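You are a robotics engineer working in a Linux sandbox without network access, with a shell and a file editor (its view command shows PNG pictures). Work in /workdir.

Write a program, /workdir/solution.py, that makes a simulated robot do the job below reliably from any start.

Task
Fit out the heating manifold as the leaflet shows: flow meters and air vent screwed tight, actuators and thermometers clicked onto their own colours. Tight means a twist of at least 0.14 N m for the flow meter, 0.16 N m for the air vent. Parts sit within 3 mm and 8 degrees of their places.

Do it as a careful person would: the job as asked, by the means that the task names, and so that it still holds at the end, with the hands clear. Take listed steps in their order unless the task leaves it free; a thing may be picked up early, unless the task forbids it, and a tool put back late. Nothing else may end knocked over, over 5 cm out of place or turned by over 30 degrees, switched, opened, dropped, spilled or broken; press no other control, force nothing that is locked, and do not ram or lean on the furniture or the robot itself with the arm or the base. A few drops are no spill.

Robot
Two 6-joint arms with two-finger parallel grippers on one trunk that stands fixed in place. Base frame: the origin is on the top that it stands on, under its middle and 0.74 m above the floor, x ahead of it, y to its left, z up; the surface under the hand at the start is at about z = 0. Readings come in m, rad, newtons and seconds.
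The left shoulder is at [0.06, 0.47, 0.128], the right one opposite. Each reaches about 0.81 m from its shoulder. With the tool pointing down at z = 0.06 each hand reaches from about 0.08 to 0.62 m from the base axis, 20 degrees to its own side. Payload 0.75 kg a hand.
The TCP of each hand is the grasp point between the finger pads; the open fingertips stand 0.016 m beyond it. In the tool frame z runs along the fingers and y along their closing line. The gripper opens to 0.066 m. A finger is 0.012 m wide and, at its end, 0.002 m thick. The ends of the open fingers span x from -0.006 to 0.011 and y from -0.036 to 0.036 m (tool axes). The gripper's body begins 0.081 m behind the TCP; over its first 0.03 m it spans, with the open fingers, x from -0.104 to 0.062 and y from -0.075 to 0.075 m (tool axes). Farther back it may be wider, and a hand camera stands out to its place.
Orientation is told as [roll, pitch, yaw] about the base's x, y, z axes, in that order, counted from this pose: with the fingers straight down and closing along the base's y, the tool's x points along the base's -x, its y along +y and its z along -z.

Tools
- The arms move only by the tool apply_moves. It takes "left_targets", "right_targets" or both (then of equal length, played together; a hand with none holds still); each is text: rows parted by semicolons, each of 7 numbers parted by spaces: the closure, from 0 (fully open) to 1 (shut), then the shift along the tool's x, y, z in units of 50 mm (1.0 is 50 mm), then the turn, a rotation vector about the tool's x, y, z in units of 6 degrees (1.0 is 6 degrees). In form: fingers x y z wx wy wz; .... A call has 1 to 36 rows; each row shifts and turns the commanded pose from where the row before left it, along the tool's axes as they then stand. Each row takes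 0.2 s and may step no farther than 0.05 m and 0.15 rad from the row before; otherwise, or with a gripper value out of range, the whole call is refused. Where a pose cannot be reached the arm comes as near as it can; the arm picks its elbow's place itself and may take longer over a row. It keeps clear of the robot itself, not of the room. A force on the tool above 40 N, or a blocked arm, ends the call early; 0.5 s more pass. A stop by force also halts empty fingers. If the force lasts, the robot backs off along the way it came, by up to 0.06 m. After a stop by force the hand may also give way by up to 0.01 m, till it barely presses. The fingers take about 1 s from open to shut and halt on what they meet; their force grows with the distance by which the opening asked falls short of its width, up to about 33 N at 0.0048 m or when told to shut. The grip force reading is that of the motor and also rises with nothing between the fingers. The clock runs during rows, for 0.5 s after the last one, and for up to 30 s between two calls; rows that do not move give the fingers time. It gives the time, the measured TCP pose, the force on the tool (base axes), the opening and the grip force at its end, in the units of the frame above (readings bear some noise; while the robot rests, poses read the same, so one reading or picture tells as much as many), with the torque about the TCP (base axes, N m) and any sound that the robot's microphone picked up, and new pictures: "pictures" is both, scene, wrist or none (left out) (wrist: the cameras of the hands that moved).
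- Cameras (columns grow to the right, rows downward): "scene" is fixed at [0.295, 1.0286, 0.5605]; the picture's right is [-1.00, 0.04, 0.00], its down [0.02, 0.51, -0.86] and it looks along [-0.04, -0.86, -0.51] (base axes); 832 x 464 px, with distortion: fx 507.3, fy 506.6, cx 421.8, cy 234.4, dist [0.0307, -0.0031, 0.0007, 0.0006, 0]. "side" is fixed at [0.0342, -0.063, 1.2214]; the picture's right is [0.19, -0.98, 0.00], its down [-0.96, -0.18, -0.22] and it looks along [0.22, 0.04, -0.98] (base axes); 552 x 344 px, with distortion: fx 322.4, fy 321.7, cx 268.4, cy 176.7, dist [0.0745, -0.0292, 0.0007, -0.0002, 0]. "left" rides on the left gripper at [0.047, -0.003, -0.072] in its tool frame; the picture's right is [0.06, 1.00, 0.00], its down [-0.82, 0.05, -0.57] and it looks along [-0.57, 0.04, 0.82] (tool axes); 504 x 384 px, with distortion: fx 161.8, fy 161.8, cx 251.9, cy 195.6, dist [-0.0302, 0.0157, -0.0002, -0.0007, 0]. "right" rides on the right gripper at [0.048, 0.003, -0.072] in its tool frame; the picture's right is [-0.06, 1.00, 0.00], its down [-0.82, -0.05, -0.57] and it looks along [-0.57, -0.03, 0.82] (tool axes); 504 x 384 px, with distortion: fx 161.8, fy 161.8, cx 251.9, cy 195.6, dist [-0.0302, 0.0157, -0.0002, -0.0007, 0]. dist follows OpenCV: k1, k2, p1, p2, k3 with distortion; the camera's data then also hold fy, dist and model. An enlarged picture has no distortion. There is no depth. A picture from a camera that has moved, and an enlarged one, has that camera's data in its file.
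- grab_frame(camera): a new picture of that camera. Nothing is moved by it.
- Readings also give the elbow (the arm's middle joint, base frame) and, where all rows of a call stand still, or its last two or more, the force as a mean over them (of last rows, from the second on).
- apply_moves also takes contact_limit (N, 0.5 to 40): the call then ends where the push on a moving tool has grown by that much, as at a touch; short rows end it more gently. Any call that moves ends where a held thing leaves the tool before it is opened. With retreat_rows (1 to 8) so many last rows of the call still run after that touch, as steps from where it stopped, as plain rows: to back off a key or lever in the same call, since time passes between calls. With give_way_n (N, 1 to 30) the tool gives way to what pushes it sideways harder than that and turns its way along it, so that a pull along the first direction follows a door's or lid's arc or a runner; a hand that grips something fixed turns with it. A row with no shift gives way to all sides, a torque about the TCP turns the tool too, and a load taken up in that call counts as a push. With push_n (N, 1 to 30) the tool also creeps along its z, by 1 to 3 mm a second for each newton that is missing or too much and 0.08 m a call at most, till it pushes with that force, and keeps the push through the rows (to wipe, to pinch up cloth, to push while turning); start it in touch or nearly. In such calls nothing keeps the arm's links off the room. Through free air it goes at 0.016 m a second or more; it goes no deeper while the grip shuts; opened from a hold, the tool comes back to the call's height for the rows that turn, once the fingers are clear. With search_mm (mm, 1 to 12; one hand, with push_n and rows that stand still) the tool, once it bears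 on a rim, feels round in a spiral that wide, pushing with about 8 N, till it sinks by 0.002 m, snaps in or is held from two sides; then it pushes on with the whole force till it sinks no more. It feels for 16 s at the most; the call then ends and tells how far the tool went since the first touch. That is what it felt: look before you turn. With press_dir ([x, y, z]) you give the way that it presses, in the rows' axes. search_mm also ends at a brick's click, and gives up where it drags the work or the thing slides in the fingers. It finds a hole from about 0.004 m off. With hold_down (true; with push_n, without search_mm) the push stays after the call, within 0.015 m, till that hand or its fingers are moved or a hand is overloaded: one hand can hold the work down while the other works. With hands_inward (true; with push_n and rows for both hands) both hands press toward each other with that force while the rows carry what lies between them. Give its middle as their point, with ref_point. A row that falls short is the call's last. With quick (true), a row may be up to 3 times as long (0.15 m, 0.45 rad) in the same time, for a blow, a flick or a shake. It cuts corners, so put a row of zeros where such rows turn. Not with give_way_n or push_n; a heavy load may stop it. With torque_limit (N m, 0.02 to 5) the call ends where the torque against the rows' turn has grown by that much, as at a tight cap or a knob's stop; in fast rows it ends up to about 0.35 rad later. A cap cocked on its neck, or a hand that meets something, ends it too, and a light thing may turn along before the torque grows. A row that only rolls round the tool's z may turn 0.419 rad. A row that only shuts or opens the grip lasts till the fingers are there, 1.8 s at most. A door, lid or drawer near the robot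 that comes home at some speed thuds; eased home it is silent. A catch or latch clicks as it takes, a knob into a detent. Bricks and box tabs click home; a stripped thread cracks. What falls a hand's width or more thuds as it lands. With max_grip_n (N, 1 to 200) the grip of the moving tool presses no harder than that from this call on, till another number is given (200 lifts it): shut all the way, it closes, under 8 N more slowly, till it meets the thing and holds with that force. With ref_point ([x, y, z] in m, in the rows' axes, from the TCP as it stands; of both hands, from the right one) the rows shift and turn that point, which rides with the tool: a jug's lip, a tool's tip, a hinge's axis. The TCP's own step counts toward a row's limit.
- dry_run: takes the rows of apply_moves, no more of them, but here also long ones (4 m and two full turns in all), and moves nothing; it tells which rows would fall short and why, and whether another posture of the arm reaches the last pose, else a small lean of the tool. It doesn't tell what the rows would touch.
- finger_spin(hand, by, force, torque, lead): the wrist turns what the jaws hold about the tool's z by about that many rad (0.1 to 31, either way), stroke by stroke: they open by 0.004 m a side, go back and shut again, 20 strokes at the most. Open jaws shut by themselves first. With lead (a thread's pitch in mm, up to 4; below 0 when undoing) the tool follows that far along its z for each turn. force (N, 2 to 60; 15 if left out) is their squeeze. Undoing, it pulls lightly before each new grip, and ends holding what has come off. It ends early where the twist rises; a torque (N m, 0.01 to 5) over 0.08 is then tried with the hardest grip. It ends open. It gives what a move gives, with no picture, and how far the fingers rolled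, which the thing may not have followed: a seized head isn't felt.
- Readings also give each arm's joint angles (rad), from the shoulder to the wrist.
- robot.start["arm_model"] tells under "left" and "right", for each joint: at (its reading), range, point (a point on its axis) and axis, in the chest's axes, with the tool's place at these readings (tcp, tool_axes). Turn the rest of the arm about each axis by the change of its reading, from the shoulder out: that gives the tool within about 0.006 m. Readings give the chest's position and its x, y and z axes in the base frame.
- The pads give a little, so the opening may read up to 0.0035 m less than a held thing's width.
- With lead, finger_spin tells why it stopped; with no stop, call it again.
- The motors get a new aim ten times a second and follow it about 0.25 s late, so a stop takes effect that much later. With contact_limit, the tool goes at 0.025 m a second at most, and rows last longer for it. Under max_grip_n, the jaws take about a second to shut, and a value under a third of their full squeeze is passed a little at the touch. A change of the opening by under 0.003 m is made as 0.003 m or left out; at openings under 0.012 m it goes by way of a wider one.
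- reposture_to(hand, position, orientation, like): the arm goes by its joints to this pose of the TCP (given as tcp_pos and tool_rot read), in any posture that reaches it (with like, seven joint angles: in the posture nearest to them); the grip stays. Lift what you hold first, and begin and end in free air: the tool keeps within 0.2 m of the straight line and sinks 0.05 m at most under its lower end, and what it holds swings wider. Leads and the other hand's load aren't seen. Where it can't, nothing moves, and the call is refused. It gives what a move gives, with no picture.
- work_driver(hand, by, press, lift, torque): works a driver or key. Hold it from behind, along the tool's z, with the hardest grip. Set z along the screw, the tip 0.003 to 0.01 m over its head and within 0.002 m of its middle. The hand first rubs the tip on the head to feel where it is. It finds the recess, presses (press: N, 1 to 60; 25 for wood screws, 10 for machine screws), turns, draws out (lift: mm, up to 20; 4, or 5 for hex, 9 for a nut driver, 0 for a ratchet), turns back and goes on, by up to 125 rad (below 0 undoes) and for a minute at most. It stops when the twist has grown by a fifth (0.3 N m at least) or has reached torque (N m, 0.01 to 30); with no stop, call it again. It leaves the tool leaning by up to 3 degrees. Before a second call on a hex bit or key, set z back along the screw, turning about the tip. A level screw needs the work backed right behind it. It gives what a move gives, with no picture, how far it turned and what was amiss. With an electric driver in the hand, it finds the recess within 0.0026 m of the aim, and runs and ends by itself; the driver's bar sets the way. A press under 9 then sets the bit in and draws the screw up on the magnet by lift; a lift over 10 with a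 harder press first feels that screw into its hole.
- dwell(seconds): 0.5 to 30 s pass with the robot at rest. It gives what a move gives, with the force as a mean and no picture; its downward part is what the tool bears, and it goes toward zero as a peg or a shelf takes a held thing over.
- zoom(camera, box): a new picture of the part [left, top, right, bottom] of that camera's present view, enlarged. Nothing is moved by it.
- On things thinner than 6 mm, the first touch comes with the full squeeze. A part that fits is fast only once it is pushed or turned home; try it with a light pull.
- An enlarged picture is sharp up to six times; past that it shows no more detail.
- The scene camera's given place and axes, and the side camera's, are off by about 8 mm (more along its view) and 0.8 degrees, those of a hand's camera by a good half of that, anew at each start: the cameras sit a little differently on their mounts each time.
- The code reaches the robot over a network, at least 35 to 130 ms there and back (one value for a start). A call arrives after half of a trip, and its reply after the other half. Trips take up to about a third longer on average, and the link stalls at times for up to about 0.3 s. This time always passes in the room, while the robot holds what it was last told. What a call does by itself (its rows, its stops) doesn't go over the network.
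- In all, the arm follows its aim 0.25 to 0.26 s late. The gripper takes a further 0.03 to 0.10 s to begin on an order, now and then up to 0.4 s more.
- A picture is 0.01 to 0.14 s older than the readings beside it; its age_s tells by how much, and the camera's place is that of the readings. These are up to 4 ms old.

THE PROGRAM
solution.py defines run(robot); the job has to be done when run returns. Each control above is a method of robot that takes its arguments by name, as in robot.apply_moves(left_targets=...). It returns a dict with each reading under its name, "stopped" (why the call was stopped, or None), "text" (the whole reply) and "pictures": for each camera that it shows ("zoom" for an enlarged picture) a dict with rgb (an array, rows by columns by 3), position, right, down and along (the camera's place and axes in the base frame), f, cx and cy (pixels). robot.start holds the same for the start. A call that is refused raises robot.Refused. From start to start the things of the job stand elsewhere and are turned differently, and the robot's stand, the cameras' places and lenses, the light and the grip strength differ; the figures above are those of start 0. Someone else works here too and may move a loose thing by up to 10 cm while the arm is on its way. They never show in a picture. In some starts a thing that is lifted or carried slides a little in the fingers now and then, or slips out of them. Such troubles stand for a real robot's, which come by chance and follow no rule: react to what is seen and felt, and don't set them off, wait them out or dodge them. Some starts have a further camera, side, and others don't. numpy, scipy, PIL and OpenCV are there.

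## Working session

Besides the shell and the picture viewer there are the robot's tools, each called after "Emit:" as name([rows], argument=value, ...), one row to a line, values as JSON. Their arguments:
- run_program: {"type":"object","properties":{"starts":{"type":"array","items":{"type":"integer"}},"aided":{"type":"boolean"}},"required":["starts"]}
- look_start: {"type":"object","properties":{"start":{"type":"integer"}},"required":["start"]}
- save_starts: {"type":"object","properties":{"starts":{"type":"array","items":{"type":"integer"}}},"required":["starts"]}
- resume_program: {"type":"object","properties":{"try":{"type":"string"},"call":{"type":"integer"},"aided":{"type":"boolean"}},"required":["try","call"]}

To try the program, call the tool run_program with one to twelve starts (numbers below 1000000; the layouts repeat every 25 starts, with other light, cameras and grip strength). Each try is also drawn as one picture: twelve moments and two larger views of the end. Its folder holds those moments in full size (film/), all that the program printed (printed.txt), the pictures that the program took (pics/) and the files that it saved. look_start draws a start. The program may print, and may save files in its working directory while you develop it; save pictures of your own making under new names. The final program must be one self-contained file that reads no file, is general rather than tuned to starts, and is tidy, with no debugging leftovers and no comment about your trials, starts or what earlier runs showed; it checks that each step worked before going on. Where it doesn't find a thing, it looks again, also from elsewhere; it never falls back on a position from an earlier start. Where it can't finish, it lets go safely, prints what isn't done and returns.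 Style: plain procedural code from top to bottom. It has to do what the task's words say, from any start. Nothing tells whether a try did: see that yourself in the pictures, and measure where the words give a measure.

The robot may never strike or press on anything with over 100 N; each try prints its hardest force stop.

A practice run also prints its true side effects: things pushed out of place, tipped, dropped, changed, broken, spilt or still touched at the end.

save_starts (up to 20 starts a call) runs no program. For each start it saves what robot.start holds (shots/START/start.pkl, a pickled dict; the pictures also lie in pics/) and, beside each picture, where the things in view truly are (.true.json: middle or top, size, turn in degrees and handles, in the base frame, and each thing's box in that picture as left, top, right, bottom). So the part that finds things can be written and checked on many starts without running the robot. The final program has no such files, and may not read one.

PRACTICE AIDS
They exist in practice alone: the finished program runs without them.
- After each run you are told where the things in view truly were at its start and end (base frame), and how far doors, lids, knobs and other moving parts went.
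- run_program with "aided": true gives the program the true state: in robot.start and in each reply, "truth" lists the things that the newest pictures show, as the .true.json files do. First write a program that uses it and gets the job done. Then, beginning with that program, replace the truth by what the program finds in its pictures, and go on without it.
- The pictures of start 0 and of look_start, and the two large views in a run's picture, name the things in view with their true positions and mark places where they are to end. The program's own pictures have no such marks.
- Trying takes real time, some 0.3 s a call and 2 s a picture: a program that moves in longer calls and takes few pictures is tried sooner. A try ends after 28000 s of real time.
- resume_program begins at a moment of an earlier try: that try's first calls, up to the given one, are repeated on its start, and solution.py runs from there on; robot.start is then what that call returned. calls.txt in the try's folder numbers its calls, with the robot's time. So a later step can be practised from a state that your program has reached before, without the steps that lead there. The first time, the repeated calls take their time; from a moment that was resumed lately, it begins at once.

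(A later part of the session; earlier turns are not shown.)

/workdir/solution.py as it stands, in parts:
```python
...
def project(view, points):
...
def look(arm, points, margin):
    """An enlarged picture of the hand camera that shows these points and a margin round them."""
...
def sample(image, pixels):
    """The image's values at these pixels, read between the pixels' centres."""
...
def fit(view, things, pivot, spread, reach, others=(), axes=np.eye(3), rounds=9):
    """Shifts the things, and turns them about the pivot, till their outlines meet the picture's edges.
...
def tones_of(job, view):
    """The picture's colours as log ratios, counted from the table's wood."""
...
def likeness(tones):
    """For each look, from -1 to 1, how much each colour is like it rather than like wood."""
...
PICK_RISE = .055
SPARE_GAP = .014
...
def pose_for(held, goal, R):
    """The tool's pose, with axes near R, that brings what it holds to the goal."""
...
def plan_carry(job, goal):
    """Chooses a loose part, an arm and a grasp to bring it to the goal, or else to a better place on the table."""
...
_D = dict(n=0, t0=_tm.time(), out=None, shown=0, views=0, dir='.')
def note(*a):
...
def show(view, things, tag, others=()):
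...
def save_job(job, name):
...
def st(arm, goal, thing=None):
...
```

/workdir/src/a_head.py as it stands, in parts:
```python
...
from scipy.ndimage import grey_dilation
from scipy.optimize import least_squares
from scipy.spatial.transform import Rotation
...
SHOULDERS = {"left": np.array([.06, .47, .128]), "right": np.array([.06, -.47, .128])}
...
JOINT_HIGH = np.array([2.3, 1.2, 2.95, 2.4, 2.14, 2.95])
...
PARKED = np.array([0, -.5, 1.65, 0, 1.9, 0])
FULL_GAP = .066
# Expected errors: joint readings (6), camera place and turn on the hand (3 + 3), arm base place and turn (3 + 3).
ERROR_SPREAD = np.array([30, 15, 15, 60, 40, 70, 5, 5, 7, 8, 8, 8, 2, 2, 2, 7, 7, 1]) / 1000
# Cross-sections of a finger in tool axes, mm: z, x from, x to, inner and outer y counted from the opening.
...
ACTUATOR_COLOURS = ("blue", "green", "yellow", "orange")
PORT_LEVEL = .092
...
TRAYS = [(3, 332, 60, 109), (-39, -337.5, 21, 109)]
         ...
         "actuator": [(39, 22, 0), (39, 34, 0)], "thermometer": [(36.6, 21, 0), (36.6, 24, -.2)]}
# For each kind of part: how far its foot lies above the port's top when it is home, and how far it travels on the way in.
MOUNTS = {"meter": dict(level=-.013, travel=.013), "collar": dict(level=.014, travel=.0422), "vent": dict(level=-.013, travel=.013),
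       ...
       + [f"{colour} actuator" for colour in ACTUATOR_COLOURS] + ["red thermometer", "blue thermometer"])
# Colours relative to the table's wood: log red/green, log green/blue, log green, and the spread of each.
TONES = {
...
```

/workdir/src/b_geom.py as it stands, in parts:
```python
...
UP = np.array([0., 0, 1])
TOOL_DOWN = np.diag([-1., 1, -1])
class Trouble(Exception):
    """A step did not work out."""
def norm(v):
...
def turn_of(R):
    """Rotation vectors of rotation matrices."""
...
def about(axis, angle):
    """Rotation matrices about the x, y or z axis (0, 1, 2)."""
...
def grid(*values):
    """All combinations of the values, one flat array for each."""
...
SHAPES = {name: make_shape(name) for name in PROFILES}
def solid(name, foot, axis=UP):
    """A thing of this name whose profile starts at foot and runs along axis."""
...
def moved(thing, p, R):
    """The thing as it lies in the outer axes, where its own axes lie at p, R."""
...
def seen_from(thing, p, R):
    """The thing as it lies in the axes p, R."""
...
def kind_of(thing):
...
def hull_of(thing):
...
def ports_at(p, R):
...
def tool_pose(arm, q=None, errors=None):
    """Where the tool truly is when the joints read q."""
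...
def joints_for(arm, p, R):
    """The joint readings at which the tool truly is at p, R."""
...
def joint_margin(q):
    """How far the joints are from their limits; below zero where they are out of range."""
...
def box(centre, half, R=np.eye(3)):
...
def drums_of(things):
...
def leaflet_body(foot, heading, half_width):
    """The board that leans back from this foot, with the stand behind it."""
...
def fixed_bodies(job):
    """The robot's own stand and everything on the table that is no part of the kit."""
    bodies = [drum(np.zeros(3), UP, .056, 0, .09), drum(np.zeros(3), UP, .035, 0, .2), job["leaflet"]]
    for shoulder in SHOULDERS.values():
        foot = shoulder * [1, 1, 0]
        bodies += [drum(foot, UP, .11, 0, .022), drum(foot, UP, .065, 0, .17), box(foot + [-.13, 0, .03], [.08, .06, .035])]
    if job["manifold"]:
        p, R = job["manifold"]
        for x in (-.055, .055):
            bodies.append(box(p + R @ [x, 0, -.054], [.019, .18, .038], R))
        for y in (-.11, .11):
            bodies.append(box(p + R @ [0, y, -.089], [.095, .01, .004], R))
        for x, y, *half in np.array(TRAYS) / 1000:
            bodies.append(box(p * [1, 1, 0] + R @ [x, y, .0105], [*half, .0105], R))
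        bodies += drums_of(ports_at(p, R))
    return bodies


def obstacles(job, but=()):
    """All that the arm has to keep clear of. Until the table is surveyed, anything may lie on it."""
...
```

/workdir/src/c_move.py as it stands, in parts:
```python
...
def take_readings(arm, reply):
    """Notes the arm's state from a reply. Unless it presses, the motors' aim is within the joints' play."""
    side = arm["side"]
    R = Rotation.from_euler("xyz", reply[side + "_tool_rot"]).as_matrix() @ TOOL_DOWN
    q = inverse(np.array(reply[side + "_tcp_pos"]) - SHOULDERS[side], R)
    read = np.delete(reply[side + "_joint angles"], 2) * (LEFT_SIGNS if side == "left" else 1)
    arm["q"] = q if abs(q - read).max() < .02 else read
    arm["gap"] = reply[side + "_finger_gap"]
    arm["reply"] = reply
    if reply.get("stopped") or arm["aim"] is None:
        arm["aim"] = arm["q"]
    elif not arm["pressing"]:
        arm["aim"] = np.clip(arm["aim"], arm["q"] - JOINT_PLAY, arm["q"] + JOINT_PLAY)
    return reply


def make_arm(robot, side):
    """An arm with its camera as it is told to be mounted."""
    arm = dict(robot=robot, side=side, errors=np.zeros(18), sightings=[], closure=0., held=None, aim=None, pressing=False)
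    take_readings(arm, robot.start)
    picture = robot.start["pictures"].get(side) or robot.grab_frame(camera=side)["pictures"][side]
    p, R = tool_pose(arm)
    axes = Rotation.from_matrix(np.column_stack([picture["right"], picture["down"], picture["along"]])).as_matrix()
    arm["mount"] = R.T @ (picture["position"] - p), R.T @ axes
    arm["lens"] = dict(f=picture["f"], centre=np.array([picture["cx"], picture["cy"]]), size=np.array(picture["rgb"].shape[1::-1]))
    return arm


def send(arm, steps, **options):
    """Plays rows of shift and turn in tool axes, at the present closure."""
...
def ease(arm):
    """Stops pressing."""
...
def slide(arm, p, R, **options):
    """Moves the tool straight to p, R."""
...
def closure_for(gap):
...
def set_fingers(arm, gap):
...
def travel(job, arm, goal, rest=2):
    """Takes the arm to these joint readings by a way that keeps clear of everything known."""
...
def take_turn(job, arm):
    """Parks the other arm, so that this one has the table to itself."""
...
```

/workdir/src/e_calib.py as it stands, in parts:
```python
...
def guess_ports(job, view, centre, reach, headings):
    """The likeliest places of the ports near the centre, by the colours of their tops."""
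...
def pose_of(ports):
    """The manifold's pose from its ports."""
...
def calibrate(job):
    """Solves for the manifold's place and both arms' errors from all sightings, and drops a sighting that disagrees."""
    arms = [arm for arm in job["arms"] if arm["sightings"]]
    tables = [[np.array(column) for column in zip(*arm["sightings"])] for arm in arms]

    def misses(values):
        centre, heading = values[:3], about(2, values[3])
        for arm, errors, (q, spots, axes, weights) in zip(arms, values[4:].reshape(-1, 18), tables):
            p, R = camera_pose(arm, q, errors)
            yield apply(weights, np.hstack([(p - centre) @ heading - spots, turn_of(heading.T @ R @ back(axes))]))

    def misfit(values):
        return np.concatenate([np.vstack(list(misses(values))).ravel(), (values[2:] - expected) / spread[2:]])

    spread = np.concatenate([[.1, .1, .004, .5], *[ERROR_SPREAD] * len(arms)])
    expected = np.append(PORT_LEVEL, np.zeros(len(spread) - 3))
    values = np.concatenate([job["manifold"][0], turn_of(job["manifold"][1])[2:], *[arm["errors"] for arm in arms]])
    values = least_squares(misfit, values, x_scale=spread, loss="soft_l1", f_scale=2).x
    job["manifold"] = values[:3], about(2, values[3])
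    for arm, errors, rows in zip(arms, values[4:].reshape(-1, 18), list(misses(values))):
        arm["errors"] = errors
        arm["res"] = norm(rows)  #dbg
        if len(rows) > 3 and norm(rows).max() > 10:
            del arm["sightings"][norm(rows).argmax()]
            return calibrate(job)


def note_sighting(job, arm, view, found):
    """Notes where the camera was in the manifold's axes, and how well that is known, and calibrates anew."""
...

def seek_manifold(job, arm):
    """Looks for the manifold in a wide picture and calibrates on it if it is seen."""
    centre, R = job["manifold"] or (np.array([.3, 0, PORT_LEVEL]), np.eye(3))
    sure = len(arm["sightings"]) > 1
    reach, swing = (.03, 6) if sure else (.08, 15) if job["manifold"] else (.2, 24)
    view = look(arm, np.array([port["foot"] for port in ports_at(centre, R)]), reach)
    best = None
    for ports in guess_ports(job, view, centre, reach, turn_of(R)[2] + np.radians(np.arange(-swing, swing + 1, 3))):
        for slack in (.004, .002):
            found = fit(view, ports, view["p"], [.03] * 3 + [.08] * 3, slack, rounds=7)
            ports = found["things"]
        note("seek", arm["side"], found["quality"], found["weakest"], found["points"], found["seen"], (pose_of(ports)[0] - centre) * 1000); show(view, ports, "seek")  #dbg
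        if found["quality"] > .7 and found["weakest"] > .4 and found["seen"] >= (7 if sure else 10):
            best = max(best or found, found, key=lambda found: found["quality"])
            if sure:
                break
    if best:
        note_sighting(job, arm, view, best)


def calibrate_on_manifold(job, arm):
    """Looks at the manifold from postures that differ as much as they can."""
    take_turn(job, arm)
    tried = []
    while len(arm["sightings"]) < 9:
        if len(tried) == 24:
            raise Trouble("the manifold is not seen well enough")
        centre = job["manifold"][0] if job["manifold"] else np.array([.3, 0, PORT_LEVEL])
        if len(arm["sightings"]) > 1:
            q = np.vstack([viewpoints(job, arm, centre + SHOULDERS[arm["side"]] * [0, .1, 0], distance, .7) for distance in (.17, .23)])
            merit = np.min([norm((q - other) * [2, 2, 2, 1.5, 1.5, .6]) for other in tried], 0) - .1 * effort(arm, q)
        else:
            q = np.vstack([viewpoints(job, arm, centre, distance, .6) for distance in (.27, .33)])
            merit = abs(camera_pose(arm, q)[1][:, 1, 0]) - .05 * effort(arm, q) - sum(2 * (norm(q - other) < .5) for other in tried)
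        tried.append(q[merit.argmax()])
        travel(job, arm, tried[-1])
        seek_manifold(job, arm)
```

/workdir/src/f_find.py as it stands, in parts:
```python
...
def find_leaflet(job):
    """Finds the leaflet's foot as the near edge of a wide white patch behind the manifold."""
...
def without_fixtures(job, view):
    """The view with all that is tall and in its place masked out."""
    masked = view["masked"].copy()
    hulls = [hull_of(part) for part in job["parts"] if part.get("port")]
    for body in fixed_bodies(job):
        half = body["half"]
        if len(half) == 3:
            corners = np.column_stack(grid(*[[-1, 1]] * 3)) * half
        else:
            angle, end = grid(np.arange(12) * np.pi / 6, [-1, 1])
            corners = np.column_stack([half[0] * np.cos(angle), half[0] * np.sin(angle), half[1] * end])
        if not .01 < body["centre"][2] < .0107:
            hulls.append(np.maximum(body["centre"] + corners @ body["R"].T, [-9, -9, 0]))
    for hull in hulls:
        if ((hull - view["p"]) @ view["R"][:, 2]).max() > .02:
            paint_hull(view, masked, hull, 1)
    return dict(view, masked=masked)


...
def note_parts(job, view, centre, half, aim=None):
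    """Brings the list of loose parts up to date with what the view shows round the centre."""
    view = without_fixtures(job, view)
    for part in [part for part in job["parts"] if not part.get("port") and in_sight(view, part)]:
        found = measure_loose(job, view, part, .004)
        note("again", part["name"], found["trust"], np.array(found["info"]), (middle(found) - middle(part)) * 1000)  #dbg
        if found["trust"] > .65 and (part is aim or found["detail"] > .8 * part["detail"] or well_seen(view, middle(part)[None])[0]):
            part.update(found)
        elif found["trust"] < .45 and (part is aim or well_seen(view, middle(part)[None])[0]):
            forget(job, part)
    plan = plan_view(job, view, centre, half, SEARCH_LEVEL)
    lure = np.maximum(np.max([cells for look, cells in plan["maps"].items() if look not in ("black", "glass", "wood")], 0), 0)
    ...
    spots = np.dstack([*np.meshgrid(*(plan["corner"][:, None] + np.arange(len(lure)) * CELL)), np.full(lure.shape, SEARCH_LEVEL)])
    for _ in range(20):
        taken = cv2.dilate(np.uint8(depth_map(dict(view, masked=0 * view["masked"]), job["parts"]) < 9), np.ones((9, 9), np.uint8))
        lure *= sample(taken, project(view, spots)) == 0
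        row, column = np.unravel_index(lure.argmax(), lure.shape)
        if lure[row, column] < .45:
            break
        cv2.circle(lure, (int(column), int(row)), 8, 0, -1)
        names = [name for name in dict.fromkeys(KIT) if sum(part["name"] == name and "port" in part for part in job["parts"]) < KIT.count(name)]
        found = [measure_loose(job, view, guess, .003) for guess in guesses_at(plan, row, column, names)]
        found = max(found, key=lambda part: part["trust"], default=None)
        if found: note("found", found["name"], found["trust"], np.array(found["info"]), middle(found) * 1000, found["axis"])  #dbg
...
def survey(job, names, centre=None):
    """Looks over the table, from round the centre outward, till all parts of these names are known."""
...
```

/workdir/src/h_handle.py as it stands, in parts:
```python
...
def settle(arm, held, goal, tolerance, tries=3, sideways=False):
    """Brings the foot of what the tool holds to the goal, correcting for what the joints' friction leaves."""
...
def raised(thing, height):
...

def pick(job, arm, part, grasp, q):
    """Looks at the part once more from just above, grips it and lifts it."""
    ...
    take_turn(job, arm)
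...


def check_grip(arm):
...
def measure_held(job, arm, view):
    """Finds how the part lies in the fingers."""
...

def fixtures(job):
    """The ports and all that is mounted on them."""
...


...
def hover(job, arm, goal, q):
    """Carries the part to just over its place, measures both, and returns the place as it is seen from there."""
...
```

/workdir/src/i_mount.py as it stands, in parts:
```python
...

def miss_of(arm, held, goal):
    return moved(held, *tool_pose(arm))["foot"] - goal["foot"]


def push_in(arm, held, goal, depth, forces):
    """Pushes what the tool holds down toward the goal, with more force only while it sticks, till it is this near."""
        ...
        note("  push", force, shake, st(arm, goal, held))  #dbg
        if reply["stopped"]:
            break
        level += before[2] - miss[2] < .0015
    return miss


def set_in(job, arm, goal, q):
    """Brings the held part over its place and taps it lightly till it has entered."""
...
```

```bash
cd /workdir && python3 - <<'E'
import re
def sub(f,a,b,n=1):
    t=open('src/'+f).read(); assert a in t,(f,a); open('src/'+f,'w').write(t.replace(a,b) if n==0 else t.replace(a,b,n))
t=open('src/a_head.py').read()
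i=t.index('# For each kind of part: how far'); j=t.index('# Colours relative')
t=t[:i]+'''# For each kind of part: how far its foot lies above the port's top when it is home, how far it travels on the way in,
# and the fingertips' height on it and their opening when they screw it or press it home from above.
MOUNTS = {"meter": dict(level=-.0125, travel=.0125, touch=.0165, gap=.033), "vent": dict(level=-.0125, travel=.0125, touch=.032, gap=.041),
          "collar": dict(level=.0148, travel=.0422, touch=.0131, gap=.019), "insert": dict(level=-.0133, travel=.0133, touch=.026, gap=.008),
          "actuator": dict(level=-.0133, travel=.032, touch=.0547, gap=.008), "thermometer": dict(level=-.014, travel=.014, touch=.0283, gap=.008)}
SCREWED, PLUGS = ("meter", "vent"), ("meter", "vent", "insert", "thermometer")
# The leaflet's steps: which part goes on which port. The actuators' seats are read from the coloured rings.
STEPS = ([("flow meter", port) for port in range(4)] + [("collar", port) for port in range(4)] + [("air vent", 8)]
         + [("valve insert", port) for port in range(4, 8)] + [("actuator", port) for port in range(4, 8)]
         + [("red thermometer", 9), ("blue thermometer", 10)])
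KIT = [name for name, _ in STEPS if name != "actuator"] + [f"{colour} actuator" for colour in ACTUATOR_COLOURS]
'''+t[j:]
t=t.replace('FULL_GAP = .066\n','FULL_GAP = .066\nFINGERTIP = np.array([0, 0, .0155])\n')
t=t.replace('from scipy.optimize import least_squares','from scipy.optimize import least_squares, linear_sum_assignment')
open('src/a_head.py','w').write(t)
sub('f_find.py','not part.get("port")','"port" not in part',0)
sub('f_find.py','part.get("port")','"port" in part',0)
sub('h_handle.py','part.get("port")','"port" in part',0)
sub('b_geom.py','''        for x, y, *half in np.array(TRAYS) / 1000:
            bodies.append(box(p * [1, 1, 0] + R @ [x, y, .0105], [*half, .0105], R))
        bodies += drums_of(ports_at(p, R))
''','''        bodies += drums_of(ports_at(p, R))
        p, R = job["first seen"]
        for x, y, *half in np.array(TRAYS) / 1000:
            bodies.append(box(p * [1, 1, 0] + R @ [x, y, .0105], [*half, .0105], R))
''')
sub('e_calib.py','''    job["manifold"] = values[:3], about(2, values[3])''','''    job["manifold"] = job["first seen"] = values[:3], about(2, values[3])''')
sub('c_move.py','''    arm["reply"] = reply
''','''    arm["reply"] = reply
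    arm["clicks"] += "click" in reply.get("text", "")
''')
sub('c_move.py','aim=None, pressing=False)','aim=None, pressing=False, clicks=0)')
t=open('src/e_calib.py').read()
i=t.index('def seek_manifold'); j=t.index('def calibrate_on_manifold')
t=t[:i]+'''def seek_ports(job, arm, reach, swing, fewest):
    """Takes a wide picture and looks for the manifold's ports this far from where they are thought to be."""
    centre, R = job["manifold"] or (np.array([.3, 0, PORT_LEVEL]), np.eye(3))
    view = look(arm, np.array([port["foot"] for port in ports_at(centre, R)]), reach)
    for ports in guess_ports(job, view, centre, reach, turn_of(R)[2] + np.radians(np.arange(-swing, swing + 1, 3))):
        for slack in (.004, .002):
            found = fit(view, ports, view["p"], [.03] * 3 + [.08] * 3, slack, rounds=7)
            ports = found["things"]
        note("seek", arm["side"], found["quality"], found["weakest"], found["points"], found["seen"], (pose_of(ports)[0] - centre) * 1000); show(view, ports, "seek")  #dbg
        if found["quality"] > .7 and found["weakest"] > .4 and found["seen"] >= fewest:
            return view, found
    return view, None


def ring_votes(job, view, seats):
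    """For each seat, how much of its ring shows each of the actuators' colours."""
    angles = np.arange(48) * np.pi / 24
    ring = np.column_stack([.016 * np.cos(angles), .016 * np.sin(angles), np.full(48, -.0135)])
    pixels = project(view, np.array([seat["foot"] + ring for seat in seats]))
    facing = np.array([ring[:, :2] @ (view["p"] - seat["foot"])[:2] > 0 for seat in seats])
    seen = facing & (pixels > 0).all(-1) & (pixels < view["rgb"].shape[1::-1]).all(-1) & (sample(view["masked"], pixels) == 0)
    alike = likeness(sample(tones_of(job, view), pixels))
    return np.column_stack([(np.maximum(alike[colour], 0) * seen).sum(1) for colour in ACTUATOR_COLOURS])


'''+t[j:]
t=t.replace('''        seek_manifold(job, arm)
''','''        search = (.03, 6, 7) if len(arm["sightings"]) > 1 else (.08, 15, 10) if job["manifold"] else (.2, 24, 10)
        view, found = seek_ports(job, arm, *search)
        if found:
            note_sighting(job, arm, view, found)
            job["rings"] += ring_votes(job, view, found["things"][4:8])
''')
open('src/e_calib.py','w').write(t)

t=open('src/h_handle.py').read()
i=t.index('def fixtures(job)')
t=t[:i]+'''def hover(job, arm, place, q, rise):
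    """Carries the part to just over a place, and returns a picture of both in which the part is measured."""
    travel(job, arm, joints_for(arm, *pose_for(arm["held"], raised(place, rise), tool_pose(arm, q)[1])))
    check_grip(arm)
    view = look(arm, np.vstack([hull_of(moved(arm["held"], *tool_pose(arm))), hull_of(raised(place, rise / 4))]), .012)
    measure_held(job, arm, view)
    return view


def let_go(job, arm, part, rise):
    """Opens the fingers, notes the part as left there, and lifts the hand off it."""
    ease(arm)
    p, R = tool_pose(arm)
    set_fingers(arm, arm["held"]["width"] + SPARE_GAP)
    arm["held"] = None
    job["parts"].append(part)
    slide(arm, p + UP * rise, R, pace=.3, rest=0)


def lay_down(job, arm, place, q):
    """Sets the held part on the table."""
    hover(job, arm, place, q, .035)
    settle(arm, arm["held"], raised(place, .005), .002, 2)
    push_in(arm, arm["held"], raised(place, -.003), .0005, [(2, 0)])
    let_go(job, arm, dict(place, detail=0), PICK_RISE)


'''
open('src/h_handle.py','w').write(t)

t=open('src/i_mount.py').read()
i=t.index('def set_in(')
t=t[:i]+'''def home_of(job, name, port):
    """Where the part stands when it is home on this port."""
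    kind = name.split()[-1]
    level = MOUNTS[kind]["level"]
    return dict(solid(name, ports_at(*job["manifold"])[port]["foot"] + UP * level), port=port, sunk=-level if kind in PLUGS else -1)


def placed(job, name, port):
    return next((part for part in job["parts"] if part["name"] == name and part.get("port") == port), None)


def fixtures(job):
    """The ports and the parts on them, as far as no actuator covers them."""
    things = ports_at(*job["manifold"]) + [part for part in job["parts"] if "port" in part]
    covers = [thing["foot"] for thing in things if kind_of(thing) == "actuator"]
    return [thing for thing in things if kind_of(thing) == "actuator" or all(norm((thing["foot"] - foot)[:2]) > .01 for foot in covers)]


def move_manifold(job, pivot, motion):
    """Notes that the manifold, with all that is on it, has slid on the table."""
    spin = about(2, motion[5])
    shift = pivot + motion[:3] * [1, 1, 0] - spin @ pivot
    job["manifold"] = shift + spin @ job["manifold"][0], spin @ job["manifold"][1]
    for part in job["parts"]:
        if "port" in part:
            part.update(moved(part, shift, spin))


def sight_home(job, arm, view, name, port):
    """Where the part's home lies for this arm in this posture, going by the ports and parts round it."""
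    home, part = home_of(job, name, port), placed(job, name, port)
    near = [thing for thing in fixtures(job) if norm((thing["foot"] - home["foot"])[:2]) < .13 and thing is not part]
    others = [moved(arm["held"], *tool_pose(arm))] if arm["held"] else [part] if part else []
    for reach in (.002, .005):
        found = fit(view, near, home["foot"], [reach, reach, .002, .004, .004, 3 * reach], reach, others)
        note("  home", found["quality"], found["points"], found["motion"] * 1000, "sd", np.sqrt(np.diag(np.linalg.inv(found["information"] + np.eye(6))))[:3] * 1000); show(view, found["things"] + others, "home")  #dbg
        if found["quality"] > .45:
            if norm(found["motion"][:2]) > .0015:
                move_manifold(job, home["foot"], found["motion"])
            return dict(home, foot=home["foot"] + found["motion"][:3])
    raise Trouble("the manifold is not where it was")


def set_in(job, arm, name, port, q):
    """Brings the held part over its place and taps it lightly till it has entered. Returns its home as felt."""
    entry, failed = MOUNTS[name.split()[-1]]["travel"], []
    for _ in range(10):
        seen = sight_home(job, arm, hover(job, arm, home_of(job, name, port), q, entry + .02), name, port)
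        offsets = np.column_stack(grid(*[np.arange(-12, 13) * .00025] * 2, [0]))
        odds = np.exp(-(norm(offsets) / .0015) ** 2) * np.prod([1 - .8 * np.exp(-(norm(offsets - miss) / .0012) ** 2) for miss in failed], 0)
        target = dict(seen, foot=seen["foot"] + offsets[odds.argmax()])
        settle(arm, arm["held"], raised(target, entry + .009), .001, 2, True)
        settle(arm, arm["held"], raised(target, entry + .003), .0005, 5, True)
        note("  above", st(arm, seen))  #dbg
        miss = push_in(arm, arm["held"], target, entry - .005, [(2, 0), (4, 0), (4, 2)])
        if miss[2] < entry - .0035:
            return dict(target, foot=target["foot"] + miss * [1, 1, 0])
        failed.append(miss_of(arm, arm["held"], seen) * [1, 1, 0])
        ease(arm)
        slide(arm, *pose_for(arm["held"], raised(target, entry + .025), tool_pose(arm)[1]), pace=.3, rest=0)
    raise Trouble("the part does not go in")


def mount(job, arm, name, port, q):
    """Sets the held part on its port, pushes it as far as it goes, and leaves it there."""
    kind, clicks = name.split()[-1], arm["clicks"]
    home = set_in(job, arm, name, port, q)
    forces = [(4, 0), (7, 2)] if kind in SCREWED else [(4, 0), (8, 2), (13, 0), (18, 0)]
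    miss = push_in(arm, arm["held"], home, .006 if kind in SCREWED else -.003, forces)
    part = dict(raised(home_of(job, name, port), max(miss[2], 0)), fast=arm["clicks"] > clicks)
    let_go(job, arm, part, MOUNTS[kind]["travel"] + .02)


def inspect(job, arm, part):
    """Measures how high the part stands on its port. Returns its home as seen from here, and that height."""
    reach = MOUNTS[kind_of(part)]["travel"]
    home = home_of(job, part["name"], part["port"])
    view = look(arm, np.vstack([hull_of(home), hull_of(raised(part, .005))]), .02)
    home = sight_home(job, arm, view, part["name"], part["port"])
    others = [thing for thing in fixtures(job) if norm((thing["foot"] - home["foot"])[:2]) > .01]
    fits = [fit(view, [dict(raised(home, height), sunk=home["sunk"] - height)], home["foot"], [.0007, .0007, .002, .02, .02, .02], .001, others, rounds=5)
            for height in np.arange(0, reach + .001, .002)]
    best = max(fits, key=lambda found: found["quality"])
    height = (best["things"][0]["foot"] - home["foot"])[2]
    note("  inspect", part["name"], best["quality"], best["points"], (best["things"][0]["foot"] - home["foot"]) * 1000, np.degrees(best["things"][0]["axis"][:2])); show(view, best["things"], "inspect", others)  #dbg
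    if best["quality"] < .4:
        raise Trouble(f"the {part['name']} is not seen on its port")
    part.update(raised(home_of(job, part["name"], part["port"]), height), sunk=home["sunk"] - height)
    return home, height


def come_over(job, part, rise):
    """Brings the better placed hand over the part, as upright as it reaches.

    Returns the arm, the part in tool axes as it lies when the fingertips are on it, and the joint readings above it.
    """
    mounting, leans, options = MOUNTS[kind_of(part)], np.arange(0, .8, .02), []
    for arm in job["arms"]:
        outward = (part["foot"] - SHOULDERS[arm["side"]])[:2]
        R = about(2, np.arctan2(outward[1], outward[0])) @ about(1, -leans) @ TOOL_DOWN
        p = part["foot"] + UP * mounting["touch"] - R @ FINGERTIP
        above = joints_for(arm, p + UP * rise, R)
        low, high = joint_margin(joints_for(arm, p + UP * .005, R)) > .02, joint_margin(above) > .02
        if (low & high).any():
            cost = norm(outward) + leans[low.argmax()] - .03 * (job["busy"] == arm["side"])
            options.append((cost, arm, seen_from(part, p[low.argmax()], R[low.argmax()]), above[(low & high).argmax()]))
    if not options:
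        raise Trouble(f"the {part['name']} is out of reach from above")
    _, arm, grasp, above = min(options, key=lambda option: option[0])
    take_turn(job, arm)
    arm["closure"] = closure_for(mounting["gap"])
    travel(job, arm, above)
    return arm, grasp, above


def roll(arm, angle, step=.41, **options):
    """Turns the hand about its fingers."""
    count = int(np.ceil(abs(angle) / step + 1e-6))
    return send(arm, np.tile([0, 0, 0, 0, 0, angle / count], (count, 1)), **options)


def tighten(arm):
    """Turns on in small steps till the twist stays high. Returns the twist that was reached."""
    twists = [0]
    while len(twists) < 7 and min(twists[-2:]) < .24 and arm["q"][5] < JOINT_HIGH[5]:
        twists.append(roll(arm, .1)[arm["side"] + "_moment"][2])
    note("  twists", np.array(twists))  #dbg
    return np.mean(twists[-2:])


def screw_tight(job, part):
    """Screws the part down stroke by stroke, till it stands at home and resists with enough twist."""
    mounting = MOUNTS[kind_of(part)]
    arm, grasp, above = come_over(job, part, SHAPES[part["name"]]["high"] - mounting["touch"] + .012)
    home, height = inspect(job, arm, part)
    settle(arm, grasp, raised(home, height + .008), .002, 2)
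    for _ in range(8):
        roll(arm, -2.7 - arm["q"][5])
        home, height = inspect(job, arm, part)
        settle(arm, grasp, raised(home, height + .001), .0013, 4)
        arm["closure"] = 1
        send(arm, np.zeros((1, 6)))
        note("  grip", st(arm, home, grasp), arm["gap"] * 1000, arm["reply"][arm["side"] + "_gripper_force"])  #dbg
        twist = tighten(arm) if roll(arm, 2.45 - arm["q"][5], .41 if height > .002 else .25, torque_limit=.14)["stopped"] else 0
        note("  stroke", st(arm, home, grasp), arm["gap"] * 1000, arm["q"][5], arm["reply"][arm["side"] + "_moment"][2])  #dbg
        set_fingers(arm, mounting["gap"])
        if twist > .2 and inspect(job, arm, part)[1] < .0012:
            part["fast"] = True
            break
    roll(arm, above[5] - arm["q"][5])
    slide(arm, *tool_pose(arm, above), pace=.5, rest=0)


def press_home(job, part):
    """Presses the part down with the fingertips till it clicks."""
    rise = .04 if kind_of(part) == "collar" else .025
    arm, grasp, above = come_over(job, part, rise)
    home, height = inspect(job, arm, part)
    clicks = arm["clicks"]
    settle(arm, grasp, raised(home, height + .005), .001, 4, True)
    push_in(arm, grasp, home, -.003, [(4, 0), (10, 0), (16, 0), (22, 0), (28, 0)])
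    ease(arm)
    slide(arm, *tool_pose(arm, above), pace=.3)
    part["fast"] = inspect(job, arm, part)[1] < .0015
    note("  pressed", arm["clicks"] - clicks)  #dbg


'''
# push_in belongs with the handling
a=t.index('def miss_of'); b=t.index('def home_of'); block=t[a:b]; t=t[:a]+t[b:]
open('src/i_mount.py','w').write(t)
sub('h_handle.py','def pick(job',block+'def pick(job')
sub('h_handle.py','''        if reply["stopped"]:
            break
        level +=''','''        if reply["stopped"] or "click" in reply["text"]:
            break
        level +=''')
open('src/j_job.py','w').write('''# ---------------------------------------------------------------- the job

def prepare(robot):
    """Calibrates both arms and finds everything on the table."""
    job = dict(arms=[make_arm(robot, side) for side in SHOULDERS], manifold=None, parts=[], rings=np.zeros((4, 4)),
               wood=np.array([.23, .38, 5.1]), leaflet=leaflet_body(np.array([.42, 0, 0]), 0, .45), surveyed=False)
    for arm in job["arms"]:
        calibrate_on_manifold(job, arm)
    note(job["manifold"][0] * 1000, "rings", job["rings"].ravel())  #dbg
    find_leaflet(job)
    survey(job, KIT)
    job["surveyed"] = True
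    return job


def steps_of(job):
    """The leaflet's steps, with each actuator on the seat whose ring has its colour."""
    colours = linear_sum_assignment(-job["rings"])[1]
    return [(f"{ACTUATOR_COLOURS[colours[port - 4]]} actuator" if name == "actuator" else name, port) for name, port in STEPS]


def advance(job, name, port):
    """Does the next thing that this step needs."""
    part = placed(job, name, port)
    if part:
        return screw_tight(job, part) if kind_of(part) in SCREWED else press_home(job, part)
    home = home_of(job, name, port)
    arm, part, place, grasp, q_pick, q_place = plan_carry(job, home)
    pick(job, arm, part, grasp, q_pick)
    if place is home:
        mount(job, arm, name, port, q_place)
    else:
        lay_down(job, arm, place, q_place)


def is_done(job, name, port):
    return (placed(job, name, port) or {}).get("fast", False)


def run(robot):
    job = prepare(robot)
''')
E
cat > dev/x6.py <<'E'
def run(robot):
    job = prepare(robot); save_job(job, 'ready'); go(job)
def go(job, which=(3, 2, 7, 8, 12, 16, 17, 18)):
    steps = steps_of(job)
    for k in which:
        name, port = steps[k]
        for _ in range(4):
            if is_done(job, name, port): break
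            note('=====', name, port, 't', max(a['reply']['time_s'] for a in job['arms'])); save_job(job, str(_D['n']))
            advance(job, name, port)
E
python3 dev/build.py dev/x6.py && python3 -c "import ast;ast.parse(open('solution.py').read())" && python3 -m pyflakes solution.py 2>&1 | head
```

```text
python3.13: No module named pyflakes
```

Emit:
run_program(starts=[5])

```text
start 5: the program crashed; ended at 645 s after 344 calls; force stops 0; side effects: none; picture: runs/026_start5/film.png
truly, at the start (base frame, m): locking collar middle [0.507, 0.343, 0.007], turned -106.0 degrees; locking collar middle [0.365, 0.3, 0.007], turned 45.0 degrees; locking collar middle [0.438, 0.353, 0.007], turned -34.0 degrees; locking collar middle [0.409, 0.172, 0.007], turned -94.0 degrees; valve insert middle [0.326, -0.393, 0.016], turned -171.0 degrees; valve insert middle [0.067, -0.202, 0.016], turned 124.0 degrees; valve insert middle [0.239, -0.231, 0.016], turned 106.0 degrees; valve insert middle [0.482, -0.29, 0.016], turned -5.0 degrees; yellow actuator middle [0.026, -0.307, 0.02], turned 81.0 degrees; blue actuator middle [0.33, -0.323, 0.02], turned -11.0 degrees; green actuator middle [0.198, -0.556, 0.02], turned -80.0 degrees; orange actuator middle [0.342, -0.234, 0.02], turned 96.0 degrees; flow meter middle [0.286, 0.498, 0.011], turned -170.0 degrees; flow meter middle [0.034, 0.218, 0.011], turned 160.0 degrees; flow meter middle [0.315, 0.304, 0.011], turned -25.0 degrees; flow meter middle [0.376, 0.524, 0.011], turned -23.0 degrees
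truly, at the end (base frame, m): locking collar middle [0.507, 0.343, 0.007], turned -106.0 degrees; locking collar middle [0.279, -0.079, 0.113], turned 104.0 degrees; locking collar middle [0.438, 0.353, 0.007], turned -34.0 degrees; locking collar middle [0.409, 0.172, 0.007], turned -94.0 degrees; valve insert middle [0.318, -0.454, 0.01], turned 173.0 degrees; valve insert middle [0.067, -0.202, 0.016], turned 124.0 degrees; valve insert middle [0.239, -0.231, 0.016], turned 106.0 degrees; valve insert middle [0.482, -0.29, 0.016], turned -5.0 degrees; yellow actuator middle [0.026, -0.307, 0.02], turned 81.0 degrees; blue actuator middle [0.33, -0.323, 0.02], turned -11.0 degrees; green actuator middle [0.198, -0.556, 0.02], turned -80.0 degrees; orange actuator middle [0.342, -0.234, 0.02], turned 96.0 degrees; flow meter middle [0.286, 0.498, 0.011], turned -170.0 degrees; flow meter middle [0.279, -0.079, 0.114], turned 16.0 degrees; flow meter middle [0.315, 0.304, 0.011], turned -25.0 degrees; flow meter middle [0.279, -0.024, 0.114], turned 58.0 degrees
Traceback (most recent call last):
  File "solution.py", line 1599, in run
    try: _run(Spy(robot) if type(robot).__name__ != 'Replay' else robot)
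         ~~~~^^^^^^^^^^^^^^^^^^^^^^^^^^^^^^^^^^^^^^^^^^^^^^^^^^^^^^^^^^^
  File "solution.py", line 1551, in run
    job = prepare(robot); save_job(job, 'ready'); go(job)
                                                  ~~^^^^^
  File "solution.py", line 1559, in go
    advance(job, name, port)
    ~~~~~~~^^^^^^^^^^^^^^^^^
  File "solution.py", line 1536, in advance
    pick(job, arm, part, grasp, q_pick)
    ~~~~^^^^^^^^^^^^^^^^^^^^^^^^^^^^^^^
  File "solution.py", line 1275, in pick
    raise Trouble("the part is not where it was")
<run_path>.Trouble: the part is not where it was
```

```bash
cd /workdir && cat > lg <<'E'
#!/bin/sh
# lg RUN [from call] [to call] [width]
d=$(ls -d /workdir/runs/$1* | tail -1)
awk -v a=${2:-0} -v b=${3:-99999} '{ if (match($0,/^\[[0-9]+\]/)) n=substr($0,2,RLENGTH-2)+0; if (n>=a && n<=b) print }' $d/out.txt | grep -v -E "${X:-saved|settle}" | sed -E 's/ sd \[.*//; s/; the commanded pose.*//; s/  +/ /g; s/\[ /[/g' | cut -c1-${4:-150}
E
chmod +x lg; ./lg 026 0 99999 | grep rings; ./lg 026 85
```

```text
[50] [223.18 3.07 92.05] rings [339.54 0. 0. 0. 0. 347.55 0. 0. 0. 4.92 341.31 16.65 0. 0. 0. 252.72]
[86] again green actuator -1.454 [0. 0. -0.73 -0.03 0.53] [0. 0. 0.]
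[86] again blue actuator 1.228 [0.88 39. 0.87 0. 0.86] [1.81 -2.05 0.14]
[86] again orange actuator 0.943 [0.81 21. 0.69 0.47 0.81] [3.33 -1.53 0.15]
[86] again valve insert 0.895 [0.63 48. 0.68 0. 0.84] [0.96 -0.59 0.07]
[86] again valve insert 0.745 [0.82 28. 0.24 0. 0.85] [1.51 -2.08 0.38]
[86] found yellow actuator 1.231 [0.8 91. 0.85 0.91 0.77] [26.17 -308.03 18.86] [0.15 0.99 0. ]
[86] found valve insert 1.103 [0.82 25. 0.87 0. 0.48] [66.74 -202.32 15.59] [0.05 -0.03 1. ]
[86] ===== flow meter 3 t 200.300
[86] plan flow meter [2.34 -9. -9. -9. 1.88 -9. 2.56 -9. ] mount [2. 2.] pick [1.83 -1. 1.47 -1. 1.85 -1. 2. 1.36]
[86] -> 2.558 left [32.8 216.57 18.02] direct 0.014 [-32.64 0. 31. ] 60.000
[89] again red thermometer -1.000 [0. 0. 0. 0. 0.] [0. 0. 0.]
[89] again flow meter 0.681 [0.37 238. 0.57 0. 0.48] [-1.79 -1.14 -2.21]
[89] found flow meter 0.642 [0.38 265. 0.48 0. 0.77] [31.13 222.76 10.16] [0.08 0.99 -0.14]
[89] found flow meter 0.549 [0.34 260. 0.4 0. 0.26] [29.99 208.65 10.5 ] [0.06 0.96 -0.29]
[93] gripped 12.600 33.000 [-36.59 0.7 28.58] [0.87 0. -0.49] [-32.64 0. 31. ]
[96] held 0.262 315 [-8.47 -2.55 -15.74] [1.33 -29.54 2.36]
[96] home 0.716 265 [-0.12 0. 0.21 -3.07 0.39 0.52]
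[99] above 0.2,0.3,14.9 t0.1 Fz-2
[100] push 2 0 -1.2,1.0,12.0 t0.1 Fz2
[101] push 2 0 -1.6,0.0,11.5 t0.3 Fz4
[102] push 4 0 -2.2,-1.0,11.1 t0.3 Fz5
[103] push 4 2 -4.8,-1.4,10.1 t0.4 Fz3
[107] held 0.402 323 [-7.99 -1.19 -16.14] [0.71 -30.45 1.26]
[107] home 0.797 210 [-0.13 -0.58 -0.19 -2.24 2.93 -3.78]
[110] above 0.2,0.4,13.4 t0.7 Fz2
[111] push 2 0 0.7,0.5,5.6 t0.1 Fz3
[114] ===== flow meter 3 t 254.800
[118] home 0.828 99 [-0.07 0.1 0.26 0.72 1.34 0.54]
[118] inspect flow meter 0.713 416 [0.03 -0. 5.25] [-0.34 -0.24]
[122] home 0.822 100 [-0.46 -0.32 0.95 -1.53 -1.08 -9.83]
[122] inspect flow meter 0.768 349 [0.48 0.05 3.79] [-0.16 0.27]
[126] grip -0.6,-0.7,4.0 t0.2 Fz0 23.400 33.200
[127] stroke 0.2,-1.6,2.8 t0.2 Fz0 23.100 2.446 0.030
[130] home 0.827 97 [-0.8 -0.66 -0.12 0.67 0.2 4.57]
[130] inspect flow meter 0.747 349 [-0. -0.18 3.86] [0.04 0.16]
[135] grip 1.3,0.8,6.1 t0.3 Fz0 23.400 33.700
[136] stroke -0.1,1.3,4.9 t0.3 Fz0 23.400 2.437 0.010
[139] home 0.803 95 [-0.81 -0.74 -0.22 0.43 0.15 2.55]
[139] inspect flow meter 0.748 341 [-0.02 -0.22 2.61] [-0.01 0.23]
[141] grip -0.4,-0.4,3.8 t0.0 Fz3 23.100 33.000
[142] stroke 0.5,-0.7,2.6 t0.3 Fz1 23.100 2.443 0.020
[145] home 0.824 98 [-1.01 -0.7 0.3 1.05 0.38 8.47]
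[145] inspect flow meter 0.766 342 [0.37 0.05 1.17] [-0.4 -0.04]
[149] grip -0.0,-0.0,1.3 t0.2 Fz-1 23.400 33.500
[150] > apply_moves {'torque_limit': 0.14} stopped in row 15 (right hand): the torque grew by the amount asked
[152] twists [0. 0.25 0.38]
[152] stroke 0.2,0.1,0.9 t0.1 Fz-1 23.400 0.759 0.380
[154] home 0.828 150 [-0.57 -0.61 0.24 -0.81 -0.87 -2.23]
[154] inspect flow meter 0.779 349 [0.15 0.08 0.19] [-0.36 -0.03]
[156] ===== flow meter 2 t 318.900
[156] plan flow meter [2.34 -9. -9. -9. 1.88 -9. ] mount [2. 2.] pick [1.83 -1. 1.47 -1. 1.85 -1. ]
[156] -> 2.343 left [369.38 525.14 10.08] direct 0.025 [19.84 0. 21.3 ] -60.000
[159] again flow meter 1.211 [0.73 300. 0.85 0. 0.73] [1.75 0.59 1.69]
[159] again flow meter 1.084 [0.7 164. 0.72 0. 0.49] [0.21 -1.35 0.83]
[159] again air vent -1.000 [0. 0. 0. 0. 0.] [0. 0. 0.]
[163] gripped 23.400 33.300 [18.57 0.17 19.33] [-0.86 -0. -0.5 ] [19.84 0. 21.3 ]
[167] held 0.785 341 [0.21 0.31 -0.11] [-0.16 0.08 0.27]
[167] home 0.630 456 [-0.33 -1.13 0.27 0.92 -0.61 -5.87]
[174] above -0.4,0.9,13.7 t0.6 Fz-6
[175] push 2 0 -0.1,0.4,12.7 t0.7 Fz1
[176] push 4 0 -0.2,1.0,11.8 t0.9 Fz2
[177] push 4 2 -0.3,0.6,8.9 t0.9 Fz0
[178] push 4 2 -0.6,0.0,6.7 t0.6 Fz1
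[179] push 4 0 0.3,-0.1,4.8 t0.8 Fz2
[182] ===== flow meter 2 t 366.600
[186] home 0.841 112 [-0.32 0.14 0.28 0.78 1.05 -2.56]
[186] inspect flow meter 0.708 421 [0.06 0.02 5.22] [-0.4 -0.35]
[190] home 0.812 190 [-0.55 -0.43 -0.05 0.46 1.31 7.85]
[190] inspect flow meter 0.783 342 [0.07 -0.15 4.75] [-0.14 0.18]
[193] grip -0.5,-0.2,5.3 t0.1 Fz0 23.400 33.200
[194] stroke 0.2,-0.8,4.2 t0.4 Fz0 23.400 2.437 0.070
[197] home 0.810 198 [-0.68 -0.48 0.19 1.14 1.2 6.44]
[197] inspect flow meter 0.777 343 [-0. -0.16 3.45] [-0.12 0.16]
[202] grip 1.1,0.7,4.0 t0.1 Fz1 23.400 32.800
[203] stroke -0.2,1.2,2.7 t0.1 Fz0 23.400 2.434 0.010
[206] home 0.821 200 [-0.6 -0.24 0.38 0.8 1.7 -0.62]
[206] inspect flow meter 0.786 342 [-0.04 -0.08 2.15] [-0.12 0.03]
[211] grip -0.2,-0.4,1.4 t0.1 Fz-1 23.400 32.800
[212] stroke 0.1,-0.6,0.5 t0.2 Fz-9 23.400 2.444 0.070
[215] home 0.844 200 [-0.59 -0.38 0.13 1.25 1.71 3.47]
[215] inspect flow meter 0.785 343 [0.37 0.1 1.15] [-0.42 -0.11]
[218] grip -0.5,-0.6,2.7 t0.2 Fz0 23.400 32.700
[219] > apply_moves {'torque_limit': 0.14} stopped in row 16 (right hand): the torque grew by the amount asked
[221] twists [0. 0.25 0.32]
[221] stroke 0.1,-0.1,2.1 t0.3 Fz-1 23.400 0.927 0.320
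[223] home 0.802 264 [-0.44 -0.11 0.09 -0.26 -1.92 -2.97]
[223] inspect flow meter 0.772 349 [0.2 -0.06 0.26] [-0.4 0.05]
[225] ===== collar 3 t 434.300
[225] plan collar [2.06 -9. 2.04 -9. 2.09 -9. 2.07 -9. ] mount [1.88 1.9 ] pick [1.62 -1. 1.61 -1. 1.61 -1. 1.59 -1. ]
[225] -> 2.090 left [362.18 300.48 6.35] direct 0.028 [-1.64 0. 19.78] 22.500
[229] again flow meter 1.176 [0.7 283. 0.84 0. 0.56] [-0.61 -0.56 0.66]
[229] again air vent -1.000 [0. 0. 0. 0. 0.] [0. 0. 0.]
[229] again collar 1.304 [0.84 83. 0.92 0. 0.77] [-0.69 1.45 0.39]
[229] again collar 1.178 [0.91 21. 0.9 0. 0.77] [0.66 1.97 0.09]
[233] gripped 26.100 33.000 [-2.57 -0.61 18.4 ] [0.38 0.01 -0.92] [-1.64 0. 19.78]
[237] held 0.912 177 [0.44 0.18 -0.18] [0.61 3.3 0.26]
[237] home 0.798 188 [-0.86 0.18 -0.9 -1.51 -2.34 0.43]
[244] above 0.7,0.2,43.4 t0.0 Fz3
[245] push 2 0 0.0,0.0,42.4 t0.1 Fz3
[246] push 4 0 -0.7,0.4,39.3 t0.3 Fz4
[247] push 4 0 -0.7,0.3,32.4 t0.4 Fz4
[248] push 4 0 -0.1,0.1,29.4 t0.4 Fz0
[249] push 4 0 0.0,-0.2,27.2 t0.4 Fz5
[250] push 4 0 -0.0,-0.2,24.1 t0.5 Fz5
[251] push 4 0 -0.1,-0.1,20.9 t0.5 Fz4
[252] push 4 0 0.0,-0.1,17.7 t0.5 Fz4
[253] push 4 0 0.1,0.1,16.3 t0.5 Fz4
[254] push 8 2 0.4,0.6,8.3 t0.6 Fz-3
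[255] push 8 2 0.4,0.4,1.4 t0.7 Fz-1
[256] push 8 2 0.4,0.5,0.7 t0.3 Fz5
[257] push 13 0 0.4,0.5,0.6 t0.3 Fz9
[258] push 18 0 0.3,0.4,0.6 t0.3 Fz9
[261] ===== collar 3 t 499.900
[265] home 0.561 537 [-0.77 0.28 1.07 5.73 -5.76 -0. ]
[265] inspect collar 0.759 185 [-0.2 0.98 -0.92] [-0.07 -0.99]
[269] push 4 0 -1.7,-0.7,-0.7 t0.6 Fz13
[270] push 4 0 -1.7,-0.6,-0.7 t0.3 Fz15
[271] push 10 0 -1.7,-0.6,-0.7 t0.3 Fz16
[272] push 16 0 -1.5,-0.6,-0.7 t0.3 Fz21
[273] push 22 0 -1.6,-0.5,-0.7 t0.2 Fz25
[274] push 28 0 -1.6,-0.5,-0.8 t0.2 Fz34
[277] home 0.545 554 [-0.81 0.31 1.11 4.86 -6.32 0. ]
[277] inspect collar 0.753 183 [-0.24 0.82 -1.11] [-0.33 -0.73]
[277] pressed 0
[277] ===== air vent 8 t 524.300
[277] plan air vent [1.99 -9. ] mount [2. 2.] pick [1.93 -1. ]
[277] -> 1.987 left [359.09 414.47 14.73] direct 0.030 [38.37 0. 32. ] -60.000
[281] again flow meter -1.000 [0. 0. 0. 0. 0.] [0. 0. 0.]
[281] again flow meter 1.104 [0.76 45. 0.82 0. 0.44] [-0.65 0.26 0. ]
[281] again air vent 1.229 [0.76 168. 0.86 0. 0.76] [0.67 0.42 0.69]
[281] again collar 1.264 [0.92 32. 0.91 0. 0.79] [-0.11 -1.4 0.32]
[284] gripped 30.300 32.900 [38.4 -1.08 31.68] [-0.87 0.01 -0.5 ] [38.37 0. 32. ]
[288] held 0.783 196 [0.44 -0.51 -0.55] [0.43 0.14 -0.74]
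[288] home 0.564 302 [-0.65 0.03 0.35 -4.89 -1.03 3.6 ]
[294] above 0.2,0.2,16.9 t0.2 Fz-3
[295] push 2 0 -1.4,-0.0,12.4 t0.5 Fz-1
[296] push 2 0 -1.4,-0.1,12.2 t0.8 Fz2
[297] push 4 0 -1.3,0.5,6.4 t0.9 Fz2
[298] push 4 0 -0.0,0.1,6.1 t1.0 Fz2
[299] push 7 2 -0.0,-0.1,4.1 t0.9 Fz1
[302] ===== air vent 8 t 573.500
[306] home 0.573 193 [-1.18 0.67 0.27 0.37 0.94 0.71]
[306] inspect air vent 0.697 276 [0.11 0.22 3. ] [0.27 0.29]
[310] home 0.480 223 [-1.11 0.55 -0.41 3.37 -1.81 0.58]
[310] inspect air vent 0.716 271 [0.1 -0.2 4.54] [-0.4 -0.07]
[315] grip 0.3,0.2,6.5 t0.2 Fz-0 30.000 33.200
[316] stroke -0.2,0.5,5.8 t0.4 Fz0 30.000 2.431 0.040
[319] home 0.490 246 [-1.56 0.55 0.03 4.28 -1.54 0.81]
[319] inspect air vent 0.747 248 [0.13 -0.26 3.17] [-0.29 0.01]
[322] grip -0.3,-0.3,4.9 t0.1 Fz-0 30.000 32.900
[323] stroke 0.4,-0.7,3.6 t0.2 Fz0 30.000 2.440 0.080
[326] home 0.486 247 [-0.09 -0.19 -0.2 3.36 -1.42 0.37]
[326] inspect air vent 0.744 251 [0.3 -0.26 2.19] [-0.32 0.06]
[328] grip 0.4,0.2,3.3 t0.1 Fz3 30.000 33.100
[329] stroke 0.3,0.4,2.7 t0.1 Fz0 30.000 2.437 0.040
[332] home 0.484 235 [-0.36 0.1 -0.61 3.19 -2.36 0.18]
[332] inspect air vent 0.736 264 [0.49 -0.36 1.43] [-0.37 0.01]
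[335] grip 0.6,-0.2,2.6 t0.1 Fz1 30.000 32.900
[336] > apply_moves {'torque_limit': 0.14} stopped in row 16 (right hand): the torque grew by the amount asked
[338] twists [0. 0.42 0.49]
[338] stroke 0.7,-0.2,2.1 t0.1 Fz1 30.000 0.769 0.490
[340] home 0.562 84 [0.48 -0.43 0.85 -1.02 -0.57 -0.25]
[340] inspect air vent 0.743 255 [-0.05 0.5 -0.95] [0.37 -0.05]
[342] ===== valve insert 7 t 637.000
[342] plan valve insert [-9. 2.45 -9. 2.46 -9. 2.45 1.82 2.44] mount [1.68 1.69] pick [-1. 2. -1. 2. -1. 2. 1.42 2. ]
[342] -> 2.457 right [328.06 -392.72 16.1 ] direct 0.019 [2. 0. 25.] 0.000
[344] again blue actuator 1.042 [0.68 163. 0.84 -0.19 0.75] [-1.27 0.37 1.63]
[344] again orange actuator -0.986 [0. 0. 0.02 0. 0.78] [0. 0. 0.]
[344] again valve insert -0.607 [0.04 98. -0.96 0. 0.75] [1.16 0.03 0.07]
[344] real s 591.965 cpu 47.967
```

```bash
cd /workdir && ls runs/026_start5/dbg | sed -n '1,400p' | awk -F_ '$1>=89 && $1<=107' | tr '\n' ' '; python3 dev/mont.py 3 560 runs/026_start5/dbg/0089* runs/026_start5/dbg/0096* runs/026_start5/dbg/0107* runs/026_start5/dbg/0277*home* runs/026_start5/dbg/0340*insp* runs/026_start5/dbg/0344*
```

```text
0089_41parts.jpg 0096_42home.jpg 0107_43home.jpg 
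```

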